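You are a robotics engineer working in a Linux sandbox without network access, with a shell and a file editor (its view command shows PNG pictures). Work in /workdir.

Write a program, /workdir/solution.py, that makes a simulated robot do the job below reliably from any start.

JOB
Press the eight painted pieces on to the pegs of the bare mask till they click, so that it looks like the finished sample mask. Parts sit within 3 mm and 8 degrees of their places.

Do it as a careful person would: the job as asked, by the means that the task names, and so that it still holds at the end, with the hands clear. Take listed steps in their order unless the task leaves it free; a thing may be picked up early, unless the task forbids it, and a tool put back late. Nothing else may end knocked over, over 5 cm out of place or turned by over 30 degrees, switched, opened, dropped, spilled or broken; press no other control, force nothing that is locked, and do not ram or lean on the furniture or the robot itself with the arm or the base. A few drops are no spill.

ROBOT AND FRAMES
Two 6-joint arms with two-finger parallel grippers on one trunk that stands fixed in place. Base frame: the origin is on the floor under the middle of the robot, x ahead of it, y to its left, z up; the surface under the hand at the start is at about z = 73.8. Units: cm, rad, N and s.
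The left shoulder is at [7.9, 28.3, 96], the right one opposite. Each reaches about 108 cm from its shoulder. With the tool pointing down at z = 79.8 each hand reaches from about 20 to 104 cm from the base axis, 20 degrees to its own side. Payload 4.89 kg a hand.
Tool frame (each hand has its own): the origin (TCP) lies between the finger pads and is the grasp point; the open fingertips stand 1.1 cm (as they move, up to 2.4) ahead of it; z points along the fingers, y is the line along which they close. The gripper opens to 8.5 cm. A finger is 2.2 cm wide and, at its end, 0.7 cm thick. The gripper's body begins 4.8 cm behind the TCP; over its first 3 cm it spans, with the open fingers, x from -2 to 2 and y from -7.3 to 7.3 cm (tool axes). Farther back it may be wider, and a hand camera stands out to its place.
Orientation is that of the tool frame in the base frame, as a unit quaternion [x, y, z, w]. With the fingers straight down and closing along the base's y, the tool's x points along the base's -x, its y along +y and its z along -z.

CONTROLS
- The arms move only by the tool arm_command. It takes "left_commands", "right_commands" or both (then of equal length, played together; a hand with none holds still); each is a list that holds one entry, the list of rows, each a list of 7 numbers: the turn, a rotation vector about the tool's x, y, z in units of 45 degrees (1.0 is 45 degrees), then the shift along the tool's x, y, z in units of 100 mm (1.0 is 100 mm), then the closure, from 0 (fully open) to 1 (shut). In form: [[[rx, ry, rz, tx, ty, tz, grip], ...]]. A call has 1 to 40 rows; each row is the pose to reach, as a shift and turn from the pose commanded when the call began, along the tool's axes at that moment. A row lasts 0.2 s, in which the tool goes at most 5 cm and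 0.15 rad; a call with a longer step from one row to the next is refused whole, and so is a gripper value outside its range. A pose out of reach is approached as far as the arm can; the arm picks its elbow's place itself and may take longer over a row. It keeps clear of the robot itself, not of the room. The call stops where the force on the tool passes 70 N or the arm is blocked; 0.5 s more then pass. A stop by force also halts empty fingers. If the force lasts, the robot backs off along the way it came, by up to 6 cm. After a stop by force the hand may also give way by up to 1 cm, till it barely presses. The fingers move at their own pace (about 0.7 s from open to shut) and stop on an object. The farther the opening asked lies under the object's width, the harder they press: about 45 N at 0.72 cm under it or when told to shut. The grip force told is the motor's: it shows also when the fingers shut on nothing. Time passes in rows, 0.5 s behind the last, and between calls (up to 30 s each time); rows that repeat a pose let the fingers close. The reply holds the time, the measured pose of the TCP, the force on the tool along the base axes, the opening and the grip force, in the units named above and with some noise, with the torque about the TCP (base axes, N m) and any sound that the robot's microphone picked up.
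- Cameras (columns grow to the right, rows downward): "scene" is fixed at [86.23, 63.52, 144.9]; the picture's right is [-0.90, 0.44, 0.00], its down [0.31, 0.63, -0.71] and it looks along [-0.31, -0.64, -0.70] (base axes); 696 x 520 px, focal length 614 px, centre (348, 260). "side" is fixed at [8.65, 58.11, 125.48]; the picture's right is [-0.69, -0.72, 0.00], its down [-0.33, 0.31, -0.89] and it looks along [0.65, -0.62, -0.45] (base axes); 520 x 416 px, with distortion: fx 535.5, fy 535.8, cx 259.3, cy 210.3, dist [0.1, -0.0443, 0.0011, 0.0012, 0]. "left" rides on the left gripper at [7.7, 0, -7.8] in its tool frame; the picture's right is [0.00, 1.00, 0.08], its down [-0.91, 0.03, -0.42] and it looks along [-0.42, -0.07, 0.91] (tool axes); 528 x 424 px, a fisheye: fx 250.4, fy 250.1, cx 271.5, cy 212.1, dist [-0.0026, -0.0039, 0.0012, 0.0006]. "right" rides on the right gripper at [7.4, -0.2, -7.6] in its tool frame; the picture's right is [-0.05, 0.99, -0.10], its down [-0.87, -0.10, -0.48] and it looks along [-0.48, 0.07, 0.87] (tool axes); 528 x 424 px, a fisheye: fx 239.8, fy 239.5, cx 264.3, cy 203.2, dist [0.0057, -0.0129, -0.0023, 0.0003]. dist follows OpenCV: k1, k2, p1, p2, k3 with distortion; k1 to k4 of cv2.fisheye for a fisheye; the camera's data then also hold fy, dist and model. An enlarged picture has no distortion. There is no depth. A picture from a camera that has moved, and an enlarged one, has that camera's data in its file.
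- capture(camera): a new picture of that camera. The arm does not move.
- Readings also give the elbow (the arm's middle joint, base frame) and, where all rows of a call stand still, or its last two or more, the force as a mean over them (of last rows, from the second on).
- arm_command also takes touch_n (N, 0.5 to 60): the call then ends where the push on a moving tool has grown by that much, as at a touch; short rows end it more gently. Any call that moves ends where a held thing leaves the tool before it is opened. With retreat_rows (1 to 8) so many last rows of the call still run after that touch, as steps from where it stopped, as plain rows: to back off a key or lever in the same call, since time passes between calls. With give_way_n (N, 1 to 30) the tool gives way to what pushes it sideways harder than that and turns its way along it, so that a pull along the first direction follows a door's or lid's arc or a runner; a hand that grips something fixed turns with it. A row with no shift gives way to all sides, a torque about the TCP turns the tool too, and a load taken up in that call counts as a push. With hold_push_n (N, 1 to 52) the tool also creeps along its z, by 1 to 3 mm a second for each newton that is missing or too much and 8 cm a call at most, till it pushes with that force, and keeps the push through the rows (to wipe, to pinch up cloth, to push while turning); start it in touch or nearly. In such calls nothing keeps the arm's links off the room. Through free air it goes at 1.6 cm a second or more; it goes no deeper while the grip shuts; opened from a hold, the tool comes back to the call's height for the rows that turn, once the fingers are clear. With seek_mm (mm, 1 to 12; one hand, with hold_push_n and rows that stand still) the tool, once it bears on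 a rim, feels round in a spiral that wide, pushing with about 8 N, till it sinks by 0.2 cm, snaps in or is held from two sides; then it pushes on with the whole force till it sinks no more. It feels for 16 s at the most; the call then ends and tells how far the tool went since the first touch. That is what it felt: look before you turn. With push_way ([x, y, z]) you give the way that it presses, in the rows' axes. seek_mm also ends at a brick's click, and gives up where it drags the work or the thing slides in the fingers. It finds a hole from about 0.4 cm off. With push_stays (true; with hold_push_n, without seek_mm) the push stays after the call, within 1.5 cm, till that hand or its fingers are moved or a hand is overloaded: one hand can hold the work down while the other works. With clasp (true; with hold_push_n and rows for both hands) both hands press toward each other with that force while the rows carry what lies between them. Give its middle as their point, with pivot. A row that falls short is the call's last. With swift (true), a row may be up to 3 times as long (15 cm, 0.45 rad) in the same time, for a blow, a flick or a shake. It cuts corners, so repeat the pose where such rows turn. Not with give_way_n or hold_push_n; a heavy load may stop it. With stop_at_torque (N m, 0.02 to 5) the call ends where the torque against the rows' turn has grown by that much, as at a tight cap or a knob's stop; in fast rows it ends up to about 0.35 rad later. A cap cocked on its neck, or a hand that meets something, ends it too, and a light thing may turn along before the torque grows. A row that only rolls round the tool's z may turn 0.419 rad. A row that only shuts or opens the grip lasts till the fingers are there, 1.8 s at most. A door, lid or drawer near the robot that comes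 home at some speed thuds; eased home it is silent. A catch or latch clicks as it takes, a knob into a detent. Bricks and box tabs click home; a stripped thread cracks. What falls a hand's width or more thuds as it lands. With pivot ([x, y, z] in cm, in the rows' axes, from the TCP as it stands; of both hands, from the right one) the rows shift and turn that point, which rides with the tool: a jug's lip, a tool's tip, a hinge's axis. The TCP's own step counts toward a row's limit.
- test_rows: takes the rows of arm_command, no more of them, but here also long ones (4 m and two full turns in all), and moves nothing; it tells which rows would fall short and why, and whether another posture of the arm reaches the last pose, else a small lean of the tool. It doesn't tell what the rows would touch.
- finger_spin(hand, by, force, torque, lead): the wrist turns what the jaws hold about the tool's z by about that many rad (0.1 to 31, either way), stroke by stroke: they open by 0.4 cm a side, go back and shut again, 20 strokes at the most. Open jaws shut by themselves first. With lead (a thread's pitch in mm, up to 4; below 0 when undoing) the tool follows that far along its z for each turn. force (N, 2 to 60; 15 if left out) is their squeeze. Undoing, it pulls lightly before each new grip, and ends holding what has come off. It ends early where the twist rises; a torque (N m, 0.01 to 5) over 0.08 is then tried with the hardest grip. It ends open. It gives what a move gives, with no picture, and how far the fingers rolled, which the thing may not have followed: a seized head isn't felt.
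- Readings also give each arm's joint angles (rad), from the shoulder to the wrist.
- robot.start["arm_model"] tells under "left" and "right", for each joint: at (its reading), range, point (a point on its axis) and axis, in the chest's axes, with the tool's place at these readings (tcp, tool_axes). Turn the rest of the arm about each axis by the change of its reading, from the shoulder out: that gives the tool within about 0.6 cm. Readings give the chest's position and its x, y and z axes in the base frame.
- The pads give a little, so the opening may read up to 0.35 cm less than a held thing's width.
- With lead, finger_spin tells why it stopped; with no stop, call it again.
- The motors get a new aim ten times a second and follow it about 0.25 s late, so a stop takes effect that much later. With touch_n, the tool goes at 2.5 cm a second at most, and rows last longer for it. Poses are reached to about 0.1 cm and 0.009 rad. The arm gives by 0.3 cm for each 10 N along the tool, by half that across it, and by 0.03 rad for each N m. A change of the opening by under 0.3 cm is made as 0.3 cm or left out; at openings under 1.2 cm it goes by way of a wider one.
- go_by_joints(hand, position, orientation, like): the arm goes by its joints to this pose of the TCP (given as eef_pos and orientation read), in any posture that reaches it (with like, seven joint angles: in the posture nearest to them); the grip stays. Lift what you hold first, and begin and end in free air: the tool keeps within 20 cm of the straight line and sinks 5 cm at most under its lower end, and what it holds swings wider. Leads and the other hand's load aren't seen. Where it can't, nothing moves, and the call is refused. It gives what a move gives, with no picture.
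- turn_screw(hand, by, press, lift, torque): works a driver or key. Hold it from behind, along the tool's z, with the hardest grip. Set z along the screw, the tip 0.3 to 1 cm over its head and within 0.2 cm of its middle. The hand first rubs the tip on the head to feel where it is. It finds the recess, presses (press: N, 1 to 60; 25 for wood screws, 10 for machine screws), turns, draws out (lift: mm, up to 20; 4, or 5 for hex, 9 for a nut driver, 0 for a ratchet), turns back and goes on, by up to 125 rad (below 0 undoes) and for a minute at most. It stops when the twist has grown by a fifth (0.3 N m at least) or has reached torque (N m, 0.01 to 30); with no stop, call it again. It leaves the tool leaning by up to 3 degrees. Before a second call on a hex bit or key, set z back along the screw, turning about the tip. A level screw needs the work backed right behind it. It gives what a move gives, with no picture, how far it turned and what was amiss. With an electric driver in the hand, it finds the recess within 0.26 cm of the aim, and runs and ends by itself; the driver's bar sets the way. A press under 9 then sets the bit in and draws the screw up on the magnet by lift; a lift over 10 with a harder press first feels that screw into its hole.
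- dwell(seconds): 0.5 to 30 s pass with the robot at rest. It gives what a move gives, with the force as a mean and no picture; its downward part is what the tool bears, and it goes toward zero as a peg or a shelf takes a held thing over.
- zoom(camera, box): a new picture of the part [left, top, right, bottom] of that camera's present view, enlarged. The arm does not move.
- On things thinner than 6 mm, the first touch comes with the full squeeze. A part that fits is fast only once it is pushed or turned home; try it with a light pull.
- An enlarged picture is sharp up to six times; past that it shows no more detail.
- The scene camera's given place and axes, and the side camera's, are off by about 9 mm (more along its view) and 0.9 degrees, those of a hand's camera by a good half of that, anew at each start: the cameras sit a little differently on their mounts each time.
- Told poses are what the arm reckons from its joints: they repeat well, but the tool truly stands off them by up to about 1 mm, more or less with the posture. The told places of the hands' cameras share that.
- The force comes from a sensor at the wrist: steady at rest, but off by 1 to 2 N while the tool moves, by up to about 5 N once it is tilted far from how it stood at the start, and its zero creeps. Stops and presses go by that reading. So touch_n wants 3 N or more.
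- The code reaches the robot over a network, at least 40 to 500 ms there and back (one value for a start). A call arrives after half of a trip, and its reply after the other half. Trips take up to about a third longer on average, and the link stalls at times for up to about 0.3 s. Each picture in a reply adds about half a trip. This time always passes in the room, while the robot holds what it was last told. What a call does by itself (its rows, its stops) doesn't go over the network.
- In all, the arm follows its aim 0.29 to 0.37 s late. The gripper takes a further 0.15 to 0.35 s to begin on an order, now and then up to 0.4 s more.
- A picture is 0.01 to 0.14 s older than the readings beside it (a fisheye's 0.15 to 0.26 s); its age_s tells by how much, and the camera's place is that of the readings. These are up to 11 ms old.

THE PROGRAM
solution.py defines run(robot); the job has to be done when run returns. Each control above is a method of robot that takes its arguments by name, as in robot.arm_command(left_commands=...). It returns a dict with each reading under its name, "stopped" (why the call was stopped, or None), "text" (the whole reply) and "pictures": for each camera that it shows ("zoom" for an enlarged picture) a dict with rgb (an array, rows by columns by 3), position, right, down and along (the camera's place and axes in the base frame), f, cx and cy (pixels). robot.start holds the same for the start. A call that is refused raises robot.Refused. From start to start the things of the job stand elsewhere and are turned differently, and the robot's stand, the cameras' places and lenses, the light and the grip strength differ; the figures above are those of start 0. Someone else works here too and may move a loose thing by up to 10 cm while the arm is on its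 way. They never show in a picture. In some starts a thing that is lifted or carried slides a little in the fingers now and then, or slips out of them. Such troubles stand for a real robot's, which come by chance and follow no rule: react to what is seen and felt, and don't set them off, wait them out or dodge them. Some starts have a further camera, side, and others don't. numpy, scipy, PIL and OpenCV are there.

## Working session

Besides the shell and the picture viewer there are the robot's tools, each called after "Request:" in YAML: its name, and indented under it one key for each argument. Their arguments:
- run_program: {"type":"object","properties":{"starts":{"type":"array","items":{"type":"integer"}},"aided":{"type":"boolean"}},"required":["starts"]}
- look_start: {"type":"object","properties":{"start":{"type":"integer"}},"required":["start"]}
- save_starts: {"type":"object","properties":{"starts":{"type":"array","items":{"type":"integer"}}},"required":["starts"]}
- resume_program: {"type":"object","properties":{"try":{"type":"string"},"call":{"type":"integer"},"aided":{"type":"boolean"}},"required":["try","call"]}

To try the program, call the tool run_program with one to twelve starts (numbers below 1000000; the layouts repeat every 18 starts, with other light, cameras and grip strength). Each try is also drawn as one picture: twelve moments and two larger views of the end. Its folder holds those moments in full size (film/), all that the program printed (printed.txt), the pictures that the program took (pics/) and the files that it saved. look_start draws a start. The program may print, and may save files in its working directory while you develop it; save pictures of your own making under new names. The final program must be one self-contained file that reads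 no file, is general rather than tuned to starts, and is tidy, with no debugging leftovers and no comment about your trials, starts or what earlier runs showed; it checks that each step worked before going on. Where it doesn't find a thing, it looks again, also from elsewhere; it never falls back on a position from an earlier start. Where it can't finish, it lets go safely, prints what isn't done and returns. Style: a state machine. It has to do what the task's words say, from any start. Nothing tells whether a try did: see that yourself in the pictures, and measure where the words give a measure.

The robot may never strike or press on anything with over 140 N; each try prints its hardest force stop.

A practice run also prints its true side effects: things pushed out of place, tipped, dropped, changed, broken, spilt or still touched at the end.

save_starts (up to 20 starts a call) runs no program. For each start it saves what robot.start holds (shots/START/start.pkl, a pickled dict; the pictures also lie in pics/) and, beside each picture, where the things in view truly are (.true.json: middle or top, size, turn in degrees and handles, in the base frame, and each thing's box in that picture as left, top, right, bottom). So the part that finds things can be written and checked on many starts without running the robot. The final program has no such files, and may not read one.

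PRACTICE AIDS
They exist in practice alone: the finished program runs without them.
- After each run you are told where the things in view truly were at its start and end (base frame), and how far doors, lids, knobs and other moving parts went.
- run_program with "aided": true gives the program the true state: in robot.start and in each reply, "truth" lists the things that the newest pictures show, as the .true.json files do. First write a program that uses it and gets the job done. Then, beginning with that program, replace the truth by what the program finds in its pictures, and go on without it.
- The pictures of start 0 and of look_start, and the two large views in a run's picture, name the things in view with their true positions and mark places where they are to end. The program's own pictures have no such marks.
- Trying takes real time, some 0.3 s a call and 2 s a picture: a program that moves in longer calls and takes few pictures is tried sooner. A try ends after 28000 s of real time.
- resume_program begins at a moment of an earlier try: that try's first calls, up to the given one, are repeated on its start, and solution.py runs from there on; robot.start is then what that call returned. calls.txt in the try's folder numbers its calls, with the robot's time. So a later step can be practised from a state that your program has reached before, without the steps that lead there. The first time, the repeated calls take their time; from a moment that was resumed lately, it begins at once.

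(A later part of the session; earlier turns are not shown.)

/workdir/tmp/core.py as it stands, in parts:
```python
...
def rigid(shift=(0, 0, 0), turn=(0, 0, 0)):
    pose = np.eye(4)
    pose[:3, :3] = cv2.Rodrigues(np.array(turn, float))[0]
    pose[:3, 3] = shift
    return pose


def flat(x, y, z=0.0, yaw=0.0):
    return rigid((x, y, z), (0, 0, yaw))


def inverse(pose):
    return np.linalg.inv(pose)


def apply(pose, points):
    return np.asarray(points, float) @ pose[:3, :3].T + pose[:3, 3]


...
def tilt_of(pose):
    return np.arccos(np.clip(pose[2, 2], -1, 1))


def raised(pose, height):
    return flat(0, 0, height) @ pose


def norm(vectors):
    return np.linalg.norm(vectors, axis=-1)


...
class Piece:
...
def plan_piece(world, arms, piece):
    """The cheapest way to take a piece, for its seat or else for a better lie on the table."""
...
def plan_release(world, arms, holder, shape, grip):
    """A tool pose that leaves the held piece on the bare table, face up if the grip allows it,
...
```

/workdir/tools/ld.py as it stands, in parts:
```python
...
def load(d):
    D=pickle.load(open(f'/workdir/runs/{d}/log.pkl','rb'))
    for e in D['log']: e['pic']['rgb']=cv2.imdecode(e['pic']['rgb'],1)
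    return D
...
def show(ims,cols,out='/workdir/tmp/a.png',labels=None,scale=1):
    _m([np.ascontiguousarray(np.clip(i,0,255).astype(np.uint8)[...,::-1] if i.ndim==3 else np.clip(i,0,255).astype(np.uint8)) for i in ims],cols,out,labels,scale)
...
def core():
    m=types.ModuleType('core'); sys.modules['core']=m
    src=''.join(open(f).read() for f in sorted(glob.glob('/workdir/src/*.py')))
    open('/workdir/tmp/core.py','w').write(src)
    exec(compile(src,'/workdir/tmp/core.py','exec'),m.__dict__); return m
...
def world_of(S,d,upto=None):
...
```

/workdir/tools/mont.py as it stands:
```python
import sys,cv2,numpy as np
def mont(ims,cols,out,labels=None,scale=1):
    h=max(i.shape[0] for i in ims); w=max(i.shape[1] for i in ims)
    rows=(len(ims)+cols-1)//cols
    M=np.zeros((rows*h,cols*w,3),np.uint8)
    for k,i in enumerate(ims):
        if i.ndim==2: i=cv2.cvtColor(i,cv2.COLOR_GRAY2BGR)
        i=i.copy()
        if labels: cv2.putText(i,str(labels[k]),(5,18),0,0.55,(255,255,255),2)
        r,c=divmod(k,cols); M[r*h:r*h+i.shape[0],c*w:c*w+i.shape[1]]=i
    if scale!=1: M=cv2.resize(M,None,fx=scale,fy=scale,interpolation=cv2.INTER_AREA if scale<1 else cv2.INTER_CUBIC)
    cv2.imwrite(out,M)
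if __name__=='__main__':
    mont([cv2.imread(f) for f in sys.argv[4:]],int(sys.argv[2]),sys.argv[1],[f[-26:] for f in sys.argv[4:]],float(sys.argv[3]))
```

```bash
cd /workdir && cat > tools/err.py <<'E'
import numpy as np,sys
# order: mask, nose, eye, eye, brow, mouth, ear, ear, crest ; x y z turn
SE=[[(0,-1.2)],[(-3.9,2),(3.9,2)],[(-3.9,2),(3.9,2)],[(0,5.7)],[(0,-7.5)],[(-8.8,.5),(8.8,.5)],[(-8.8,.5),(8.8,.5)],[(0,9.83)]]
PER=[360,0,0,360,180,180,180,360]
import json,glob
for l in sys.stdin:
    v=l.split(); s=int(v[0]); a=np.array(v[1:],float).reshape(9,4); m=a[0]
    sz=[t['size'][1] for f in glob.glob(f'/workdir/shots/{s%18}/pics/*.true.json') for t in json.load(open(f))['things'] if t['name']=='bare mask']
    k=sz[0]/25.53 if sz else np.linalg.norm(a[6,:2]-a[7,:2])/17.6
    c,n=np.cos(np.radians(m[3])),np.sin(np.radians(m[3])); p=(a[1:,:2]-m[:2])@np.array([[c,-n],[n,c]])
    e=[min(np.linalg.norm(q-k*np.array(x)) for x in X) for q,X in zip(p,SE)]
    t=[abs((y-m[3]+P/2)%P-P/2) for y,P in zip(a[1:,3],PER) if P]
    print(s,'worst mm %.1f'%(10*max(e)),'worst deg',max(t),'dz',(a[1:,2]-m[2]).round(1))
E
python3 tools/err.py <<'E'
121 79.2 14.3 75.8 -87 78.1 14.3 77.0 -87 81.0 18.1 76.7 0 81.3 10.7 76.7 0 84.7 14.6 76.7 -87 72.2 13.9 76.7 93 79.3 22.7 76.7 93 80.2 6.0 76.7 -87 88.6 14.8 76.7 -87
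123 61.3 11.7 75.3 -98 60.2 11.9 76.5 -97 63.8 15.2 76.2 0 62.7 7.7 76.2 0 66.9 11.0 76.2 -98 54.1 12.7 76.2 -98 60.7 3.2 76.2 -97 63.0 20.2 76.2 82 70.9 10.4 76.2 -97
124 74.2 9.0 76.3 -68 73.2 8.6 77.4 -68 74.6 13.2 77.1 0 77.5 6.2 77.1 0 79.4 11.1 77.1 -68 67.5 6.3 77.1 112 71.5 17.1 77.1 -68 77.9 1.3 77.1 -68 83.1 12.6 77.1 -68
125 82.0 -19.9 74.9 -121 81.1 -19.3 76.0 -121 81.8 -24.0 75.7 0 85.5 -17.8 75.7 0 86.6 -22.7 75.7 -120 76.0 -16.3 75.7 59 86.6 -13.1 75.7 -121 78.2 -27.2 75.7 59 89.9 -24.6 75.7 -121
1803 72.9 17.4 75.7 -85 71.7 17.3 76.9 -85 74.7 21.7 76.6 0 75.3 13.5 76.6 0 78.9 17.9 76.6 -85 65.1 16.8 76.6 95 74.2 8.3 76.6 -86 72.7 26.6 76.6 95 83.2 18.3 76.6 -85
36000 71.7 -6.1 75.2 -88 70.5 -6.2 76.4 -87 73.9 -10.0 76.1 0 73.6 -2.1 76.1 0 77.5 -5.9 76.1 -88 64.2 -6.5 76.1 -88 72.6 -15.0 76.1 93 71.9 2.7 76.1 92 81.6 -5.7 76.1 -87
54001 84.4 -2.1 74.8 -117 83.4 -1.6 75.9 -117 87.7 0.3 75.7 0 84.4 -6.3 75.7 0 89.2 -4.5 75.7 -117 78.1 1.1 75.7 63 81.1 -9.8 75.7 63 88.6 5.1 75.7 -117 92.7 -6.3 75.7 -117
72002 56.3 18.2 75.2 -138 55.5 19.2 76.5 -138 54.7 13.9 76.2 0 60.9 19.4 76.2 0 60.4 13.6 76.2 -138 51.0 24.2 76.2 -139 49.7 11.6 76.2 42 63.8 24.1 76.2 -138 63.3 10.3 76.2 -138
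90004 60.9 11.4 74.8 107 62.0 11.7 76.1 107 57.7 14.6 75.8 0 60.0 6.9 75.8 0 55.2 9.7 75.8 107 68.3 13.6 75.8 -73 57.7 19.9 75.8 -73 63.0 2.5 75.8 107 51.1 8.4 75.8 107
126008 65.8 1.1 74.5 102 67.0 1.3 75.8 102 64.6 -3.4 75.5 0 62.9 4.6 75.5 0 59.9 -0.2 75.5 102 73.5 2.8 75.5 102 63.3 10.0 75.5 -77 67.3 -8.1 75.5 -78 55.7 -1.2 75.5 102
E
cat > tools/last.py <<'E'
import sys; sys.path.insert(0,'/workdir/tools')
from ld import *
ims=[]
for d in sys.argv[1:]:
    f=sorted(glob.glob(f'/workdir/runs/{d}/pics/*.png')); print(d,len(f),f[-9:][:1]); ims.append(cv2.resize(cv2.imread(f[-9])[...,::-1],(560,480)))
show(ims,3,labels=sys.argv[1:])
E
python3 tools/last.py 029_start122 030_start108005
python3 - <<'E'
import sys,time; sys.path.insert(0,'/workdir/tools')
from ld import *
S=core(); w,arms,D=world_of(S,'028_start120'); rng=np.random.default_rng(0)
for sh in (S.EYE,S.EAR,S.MOUTH,S.NOSE,S.BROW,S.CREST):
    out=[]
    for roll in (np.pi,np.pi/2,.5,2.6):
        T=S.flat(62,30,yaw=rng.uniform(0,6))@S.rigid(turn=(roll,0,0)); T=S.raised(T,w.table-S.apply(T,sh.corners*w.scale)[:,2].min())
        p=S.Piece(sh,T,1,True); r=S.plan_piece(w,arms,p); g=S.plan_release(w,arms,r.arm,sh,r.grip)
        out.append('%.1f/%.0f'%(r.cost,np.degrees(S.tilt_of(g@S.inverse(r.grip.pose)))))
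    print(sh.name,out)
E
```

```text
121 worst mm 1.1 worst deg 0.0 dz [1.2 0.9 0.9 0.9 0.9 0.9 0.9 0.9]
123 worst mm 1.5 worst deg 1.0 dz [1.2 0.9 0.9 0.9 0.9 0.9 0.9 0.9]
124 worst mm 0.9 worst deg 0.0 dz [1.1 0.8 0.8 0.8 0.8 0.8 0.8 0.8]
125 worst mm 0.8 worst deg 1.0 dz [1.1 0.8 0.8 0.8 0.8 0.8 0.8 0.8]
1803 worst mm 1.0 worst deg 1.0 dz [1.2 0.9 0.9 0.9 0.9 0.9 0.9 0.9]
36000 worst mm 1.5 worst deg 1.0 dz [1.2 0.9 0.9 0.9 0.9 0.9 0.9 0.9]
54001 worst mm 0.8 worst deg 0.0 dz [1.1 0.9 0.9 0.9 0.9 0.9 0.9 0.9]
72002 worst mm 1.3 worst deg 1.0 dz [1.3 1.  1.  1.  1.  1.  1.  1. ]
90004 worst mm 1.1 worst deg 0.0 dz [1.3 1.  1.  1.  1.  1.  1.  1. ]
126008 worst mm 1.5 worst deg 1.0 dz [1.3 1.  1.  1.  1.  1.  1.  1. ]
029_start122 84 ['/workdir/runs/029_start122/pics/300_zoom.png']
030_start108005 83 ['/workdir/runs/030_start108005/pics/287_zoom.png']
eye ['3.8/57', '3.0/53', '1.8/8', '3.0/56']
ear ['3.8/57', '2.4/21', '2.1/15', '3.2/56']
mouth ['3.7/57', '2.5/33', '2.0/8', '3.3/56']
nose ['3.9/57', '2.6/33', '2.1/0', '3.4/56']
brow ['3.7/57', '3.3/38', '2.4/0', '4.1/45']
crest ['3.8/57', '3.3/38', '2.0/8', '3.2/65']
```

View /workdir/tmp/a.png

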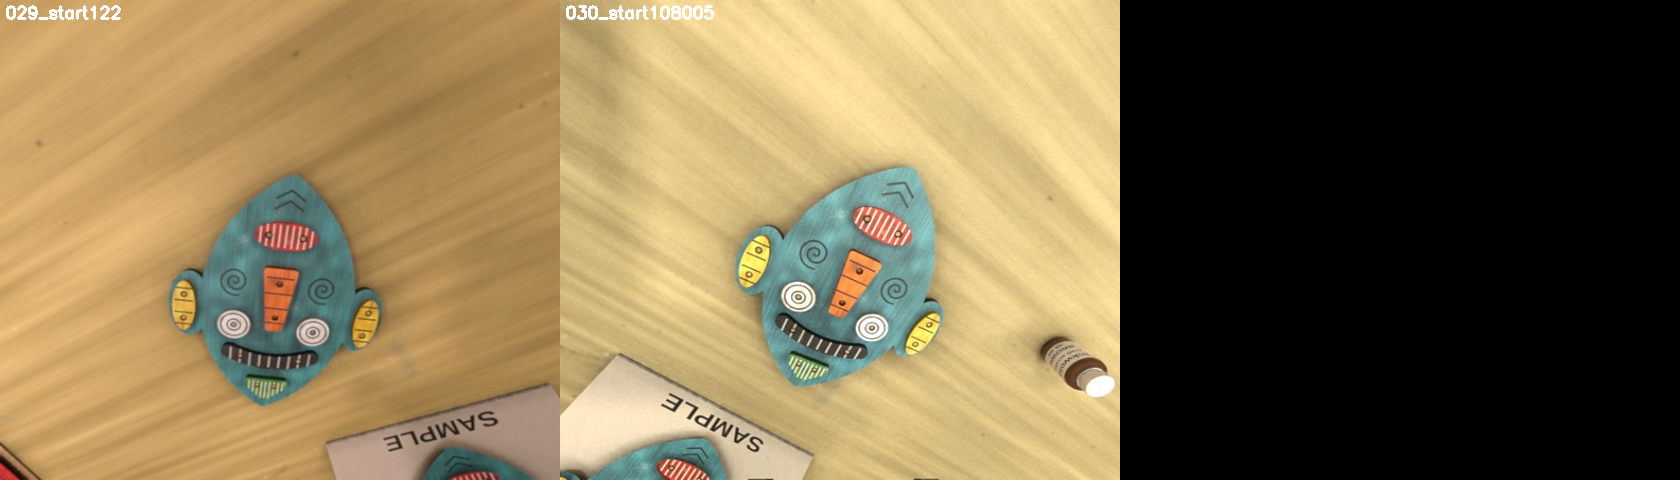

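Request:
run_program:
  starts: [180006,360007,540009,720010,900011,990012]

```text
start 180006: the program ran to its end; ended at 593 s after 302 calls; force stops 0; side effects: none; picture: runs/031_start180006/film.png
truly, at the start (base frame, cm): bare mask middle [78.9, 5.3, 75.0], turned -83.0 degrees; mask nose middle [93.2, 26.9, 74.5], turned 85.0 degrees; mask eye middle [76.8, -29.2, 74.2], turned 57.0 degrees; mask eye middle [81.2, -13.1, 74.2], turned 91.0 degrees; mask brow middle [73.0, 39.7, 74.2], turned -59.0 degrees; mask mouth middle [53.7, -13.9, 74.2], turned 125.0 degrees; mask ear middle [80.3, 25.3, 74.2], turned -152.0 degrees; mask ear middle [69.1, 28.3, 74.2], turned 145.0 degrees; mask crest middle [54.6, 5.7, 74.2], turned -170.0 degrees; brown paint bottle middle [61.9, -22.8, 78.6], turned -178.0 degrees; green tag middle [72.0, -40.2, 75.4], turned 22.0 degrees; red tag middle [84.1, -35.3, 75.4], turned 22.0 degrees; drying board middle [79.6, -41.5, 74.5], turned -68.0 degrees; orange tag middle [75.1, -47.8, 75.4], turned 22.0 degrees; thumb nut middle [64.9, -52.5, 74.3], turned -131.0 degrees; blue tag middle [87.1, -42.9, 75.4], turned -158.0 degrees
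truly, at the end (base frame, cm): bare mask middle [78.8, 5.4, 75.0], turned -83.0 degrees; mask nose middle [77.8, 5.3, 76.1], turned -83.0 degrees; mask eye middle [81.2, 2.0, 75.8], turned 94.0 degrees; mask eye middle [80.2, 9.2, 75.8], turned 113.0 degrees; mask brow middle [84.1, 6.1, 75.8], turned -83.0 degrees; mask mouth middle [72.0, 4.5, 75.8], turned -83.0 degrees; mask ear middle [78.3, 13.5, 75.8], turned -83.0 degrees; mask ear middle [80.4, -2.6, 75.8], turned 97.0 degrees; mask crest middle [87.9, 6.5, 75.8], turned -83.0 degrees; ink cube middle [54.3, 65.1, 74.6], turned -152.0 degrees; thumb nut middle [64.9, -52.5, 74.3], turned -131.0 degrees; brown paint bottle middle [61.9, -22.8, 78.6], turned -178.0 degrees
All eight pieces are pressed home.

start 360007: the program ran to its end; ended at 485 s after 257 calls; force stops 0; side effects: none; picture: runs/031_start360007/film.png
truly, at the start (base frame, cm): bare mask middle [78.8, 5.2, 76.3], turned -73.0 degrees; mask nose middle [72.0, -27.9, 75.8], turned -96.0 degrees; mask eye middle [91.4, -10.8, 75.5], turned 103.0 degrees; mask eye middle [81.4, 37.2, 75.5], turned -89.0 degrees; mask brow middle [78.3, -21.1, 75.5], turned 19.0 degrees; mask mouth middle [62.8, 28.4, 75.5], turned -12.0 degrees; mask ear middle [55.4, 4.2, 75.5], turned 138.0 degrees; mask ear middle [81.3, 20.1, 75.5], turned 125.0 degrees; mask crest middle [74.2, 30.3, 75.5], turned 47.0 degrees; green tag middle [80.9, -36.9, 76.8], turned 50.0 degrees; red tag middle [89.8, -26.3, 76.8], turned 50.0 degrees; drying board middle [88.7, -34.4, 75.8], turned -40.0 degrees; orange tag middle [87.6, -42.5, 76.8], turned 50.0 degrees
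truly, at the end (base frame, cm): bare mask middle [78.8, 5.3, 76.3], turned -73.0 degrees; mask nose middle [77.7, 4.9, 77.5], turned -72.0 degrees; mask eye middle [81.9, 2.2, 77.2], turned 120.0 degrees; mask eye middle [79.6, 9.5, 77.2], turned -131.0 degrees; mask brow middle [84.2, 7.0, 77.2], turned -73.0 degrees; mask mouth middle [71.8, 3.1, 77.2], turned -73.0 degrees; mask ear middle [81.9, -2.9, 77.2], turned 107.0 degrees; mask ear middle [76.7, 13.7, 77.2], turned 108.0 degrees; mask crest middle [88.1, 8.2, 77.2], turned -73.0 degrees; washi tape middle [51.1, 65.8, 76.0], turned -80.0 degrees; ink cube middle [35.3, 66.9, 75.9], turned -124.0 degrees
All eight pieces are pressed home.

start 540009: the program ran to its end; ended at 953 s after 411 calls; force stops 0; side effects: none; picture: runs/031_start540009/film.png
truly, at the start (base frame, cm): bare mask middle [69.5, 6.2, 74.8], turned 105.0 degrees; mask nose middle [74.4, -11.7, 74.2], turned -71.0 degrees; mask eye middle [89.6, -12.7, 73.9], turned 10.0 degrees; mask eye middle [63.0, 33.2, 73.9], turned 122.0 degrees; mask brow middle [77.8, 31.4, 73.9], turned -28.0 degrees; mask mouth middle [92.6, -25.2, 73.9], turned -7.0 degrees; mask ear middle [58.3, 23.5, 73.9], turned -80.0 degrees; mask ear middle [69.2, -18.6, 73.9], turned 167.0 degrees; mask crest middle [41.1, 30.0, 73.9], turned 150.0 degrees; glue bottle middle [81.8, 50.6, 82.0], turned -65.0 degrees; brown paint bottle middle [44.1, 48.7, 78.2], turned -29.0 degrees; washi tape middle [44.7, 69.6, 74.3], turned -50.0 degrees; ink cube middle [37.4, 65.5, 74.2], turned 131.0 degrees; red tag middle [79.5, -33.9, 75.1], turned 37.0 degrees; green tag middle [68.7, -42.1, 75.1], turned 37.0 degrees
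truly, at the end (base frame, cm): bare mask middle [69.4, 6.3, 74.8], turned 105.0 degrees; mask nose middle [70.6, 6.6, 76.0], turned 104.0 degrees; mask eye middle [68.4, 1.8, 75.7], turned 39.0 degrees; mask eye middle [66.3, 9.7, 75.7], turned 107.0 degrees; mask brow middle [63.6, 4.8, 75.7], turned 105.0 degrees; mask mouth middle [76.9, 8.2, 75.7], turned 105.0 degrees; mask ear middle [66.6, 15.0, 75.7], turned -76.0 degrees; mask ear middle [71.1, -2.7, 75.7], turned 105.0 degrees; mask crest middle [59.4, 3.7, 75.7], turned 104.0 degrees; brown paint bottle middle [44.1, 48.7, 78.2], turned -29.0 degrees; ink cube middle [37.4, 65.5, 74.2], turned 131.0 degrees; washi tape middle [44.7, 69.6, 74.3], turned -50.0 degrees; green tag middle [68.7, -42.1, 75.1], turned 37.0 degrees
carry was cut short: stopped in row 5 (right hand): the held thing left the tool; the commanded pose is now the measured one
carry was cut short: stopped in row 7 (left hand): the held thing left the tool; the commanded pose is now the measured one
grasp was cut short: stopped in row 4 (right hand): the held thing left the tool; the commanded pose is now the measured one
All eight pieces are pressed home.

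start 720010: the program ran to its end; ended at 623 s after 262 calls; force stops 0; side effects: none; picture: runs/031_start720010/film.png
truly, at the start (base frame, cm): bare mask middle [79.0, -10.7, 75.7], turned -86.0 degrees; mask nose middle [75.1, 8.6, 75.1], turned 174.0 degrees; mask eye middle [67.5, 8.9, 74.8], turned -48.0 degrees; mask eye middle [69.4, -28.5, 74.8], turned -131.0 degrees; mask brow middle [73.4, -41.5, 74.8], turned -133.0 degrees; mask mouth middle [69.6, 16.1, 74.8], turned 49.0 degrees; mask ear middle [87.0, 10.6, 74.8], turned -74.0 degrees; mask ear middle [51.1, -22.4, 74.8], turned -144.0 degrees; mask crest middle [88.4, -27.8, 74.8], turned 126.0 degrees; green tag middle [65.8, -53.2, 76.0], turned -13.0 degrees; orange tag middle [64.0, -61.2, 76.0], turned -13.0 degrees; drying board middle [71.3, -58.6, 75.1], turned -103.0 degrees; red tag middle [78.5, -56.0, 76.0], turned -13.0 degrees; thumb nut middle [54.9, -68.1, 74.9], turned -92.0 degrees; blue tag middle [76.7, -64.0, 76.0], turned 167.0 degrees
truly, at the end (base frame, cm): bare mask middle [79.1, -10.8, 75.7], turned -87.0 degrees; mask nose middle [77.9, -10.8, 76.9], turned -87.0 degrees; mask eye middle [81.0, -6.7, 76.6], turned -60.0 degrees; mask eye middle [81.4, -14.6, 76.6], turned -157.0 degrees; mask brow middle [84.9, -10.4, 76.6], turned -87.0 degrees; mask mouth middle [71.6, -11.2, 76.6], turned -86.0 degrees; mask ear middle [79.2, -1.9, 76.6], turned -86.0 degrees; mask ear middle [80.2, -19.6, 76.6], turned -87.0 degrees; mask crest middle [89.1, -10.2, 76.6], turned -87.0 degrees; green tag middle [65.8, -53.2, 76.0], turned -13.0 degrees; ink cube middle [64.2, 55.1, 75.2], turned -148.0 degrees; orange tag middle [64.0, -61.2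, 76.0], turned -13.0 degrees; thumb nut middle [54.9, -68.1, 74.9], turned -92.0 degrees
truly, parts that move: kit box right lid wing turns from 90 (shut) to 0 (open) degrees: 0 at the start, 0 to 0 on the way, 0 at the end; kit box right back ear turns from 90 (shut) to 0 (open) degrees: 0 at the start, 0 to 0 on the way, 0 at the end
All eight pieces are pressed home.

start 900011: the program ran to its end; ended at 557 s after 255 calls; force stops 0; side effects: none; picture: runs/031_start900011/film.png
truly, at the start (base frame, cm): bare mask middle [57.7, 13.3, 75.7], turned -60.0 degrees; mask nose middle [76.7, 19.6, 75.2], turned 122.0 degrees; mask eye middle [83.2, 5.4, 75.0], turned 96.0 degrees; mask eye middle [90.4, 37.1, 75.0], turned -74.0 degrees; mask brow middle [60.1, -6.9, 75.0], turned 69.0 degrees; mask mouth middle [68.6, 39.2, 75.0], turned -86.0 degrees; mask ear middle [78.5, 29.7, 75.0], turned -27.0 degrees; mask ear middle [91.0, 42.9, 75.0], turned 41.0 degrees; mask crest middle [72.4, -4.8, 75.0], turned 90.0 degrees; brown paint bottle middle [77.4, 42.4, 79.3], turned 33.0 degrees; green tag middle [69.0, -24.1, 76.3], turned 15.0 degrees; sample mask middle [97.5, 18.6, 87.8], turned -79.0 degrees; orange tag middle [71.2, -32.6, 76.3], turned 15.0 degrees; drying board middle [76.9, -26.6, 75.3], turned -75.0 degrees; red tag middle [82.5, -20.6, 76.3], turned 15.0 degrees
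truly, at the end (base frame, cm): 
All eight pieces are pressed home.

start 990012: the program ran to its end; ended at 556 s after 259 calls; force stops 0; side effects: none; picture: runs/031_start990012/film.png
truly, at the start (base frame, cm): bare mask middle [60.9, 9.9, 74.9], turned 107.0 degrees; mask nose middle [74.0, -5.4, 74.4], turned 46.0 degrees; mask eye middle [97.1, -11.6, 74.1], turned -177.0 degrees; mask eye middle [84.2, 12.9, 74.1], turned -42.0 degrees; mask brow middle [43.0, 39.8, 74.1], turned -22.0 degrees; mask mouth middle [76.4, 32.6, 74.1], turned 28.0 degrees; mask ear middle [72.8, -12.9, 74.1], turned -98.0 degrees; mask ear middle [67.7, -19.5, 74.1], turned -94.0 degrees; mask crest middle [80.1, -0.1, 74.1], turned 70.0 degrees; green tag middle [65.2, -28.4, 75.2], turned 5.0 degrees; orange tag middle [65.9, -36.6, 75.2], turned 5.0 degrees; drying board middle [72.1, -32.0, 74.3], turned -85.0 degrees; red tag middle [78.3, -27.4, 75.2], turned 5.0 degrees; blue tag middle [78.9, -35.6, 75.2], turned -175.0 degrees; thumb nut middle [66.6, -46.6, 74.1], turned -122.0 degrees
truly, at the end (base frame, cm): bare mask middle [60.9, 10.2, 74.9], turned 107.0 degrees; mask nose middle [62.0, 10.5, 76.1], turned 107.0 degrees; mask eye middle [60.1, 5.9, 75.8], turned -10.0 degrees; mask eye middle [57.9, 13.4, 75.8], turned -51.0 degrees; mask brow middle [55.4, 8.6, 75.8], turned 107.0 degrees; mask mouth middle [68.1, 12.4, 75.8], turned -73.0 degrees; mask ear middle [57.9, 18.5, 75.8], turned -74.0 degrees; mask ear middle [62.9, 1.7, 75.8], turned -73.0 degrees; mask crest middle [51.5, 7.4, 75.8], turned 106.0 degrees; orange tag middle [65.9, -36.6, 75.2], turned 5.0 degrees; thumb nut middle [66.6, -46.6, 74.1],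 turned -122.0 degrees; green tag middle [65.2, -28.4, 75.2], turned 5.0 degrees
All eight pieces are pressed home.
```

```bash
cd /workdir && python3 tools/err.py <<'E'
180006 78.8 5.4 75.0 -83 77.8 5.3 76.1 -83 81.2 2.0 75.8 0 80.2 9.2 75.8 0 84.1 6.1 75.8 -83 72.0 4.5 75.8 -83 78.3 13.5 75.8 -83 80.4 -2.6 75.8 97 87.9 6.5 75.8 -83
360007 78.8 5.3 76.3 -73 77.7 4.9 77.5 -72 81.9 2.2 77.2 0 79.6 9.5 77.2 0 84.2 7.0 77.2 -73 71.8 3.1 77.2 -73 81.9 -2.9 77.2 107 76.7 13.7 77.2 108 88.1 8.2 77.2 -73
540009 69.4 6.3 74.8 105 70.6 6.6 76.0 104 68.4 1.8 75.7 0 66.3 9.7 75.7 0 63.6 4.8 75.7 105 76.9 8.2 75.7 105 66.6 15.0 75.7 -76 71.1 -2.7 75.7 105 59.4 3.7 75.7 104
720010 79.1 -10.8 75.7 -87 77.9 -10.8 76.9 -87 81.0 -6.7 76.6 0 81.4 -14.6 76.6 0 84.9 -10.4 76.6 -87 71.6 -11.2 76.6 -86 79.2 -1.9 76.6 -86 80.2 -19.6 76.6 -87 89.1 -10.2 76.6 -87
990012 60.9 10.2 74.9 107 62.0 10.5 76.1 107 60.1 5.9 75.8 0 57.9 13.4 75.8 0 55.4 8.6 75.8 107 68.1 12.4 75.8 -73 57.9 18.5 75.8 -74 62.9 1.7 75.8 -73 51.5 7.4 75.8 106
E
python3 tools/last.py 031_start900011 031_start540009; md5sum solution.py runs/031_start990012/solution.py runs/029_start121/solution.py; grep -c "left the tool" runs/029_*/printed.txt runs/03[01]_*/printed.txt | grep -v ":0"; grep -n "#" solution.py | grep -iE "start|trial|run |debug"
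```

```text
180006 worst mm 1.5 worst deg 0.0 dz [1.1 0.8 0.8 0.8 0.8 0.8 0.8 0.8]
360007 worst mm 1.4 worst deg 1.0 dz [1.2 0.9 0.9 0.9 0.9 0.9 0.9 0.9]
540009 worst mm 1.7 worst deg 1.0 dz [1.2 0.9 0.9 0.9 0.9 0.9 0.9 0.9]
720010 worst mm 1.5 worst deg 1.0 dz [1.2 0.9 0.9 0.9 0.9 0.9 0.9 0.9]
990012 worst mm 1.1 worst deg 1.0 dz [1.2 0.9 0.9 0.9 0.9 0.9 0.9 0.9]
031_start900011 86 ['/workdir/runs/031_start900011/pics/288_zoom.png']
031_start540009 144 ['/workdir/runs/031_start540009/pics/456_zoom.png']
c637c4a0c1e018f86de826c058ef4824  solution.py
c637c4a0c1e018f86de826c058ef4824  runs/031_start990012/solution.py
c637c4a0c1e018f86de826c058ef4824  runs/029_start121/solution.py
runs/029_start125/printed.txt:1
runs/030_start54001/printed.txt:1
runs/031_start540009/printed.txt:3
```

View /workdir/tmp/a.png

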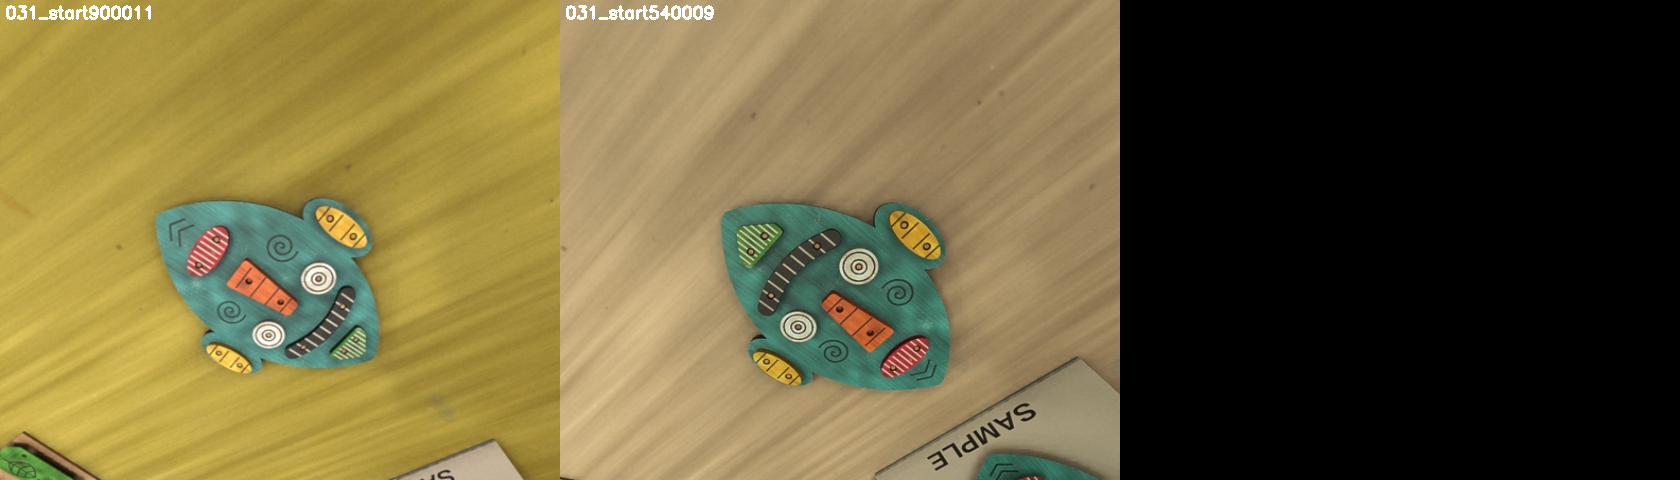

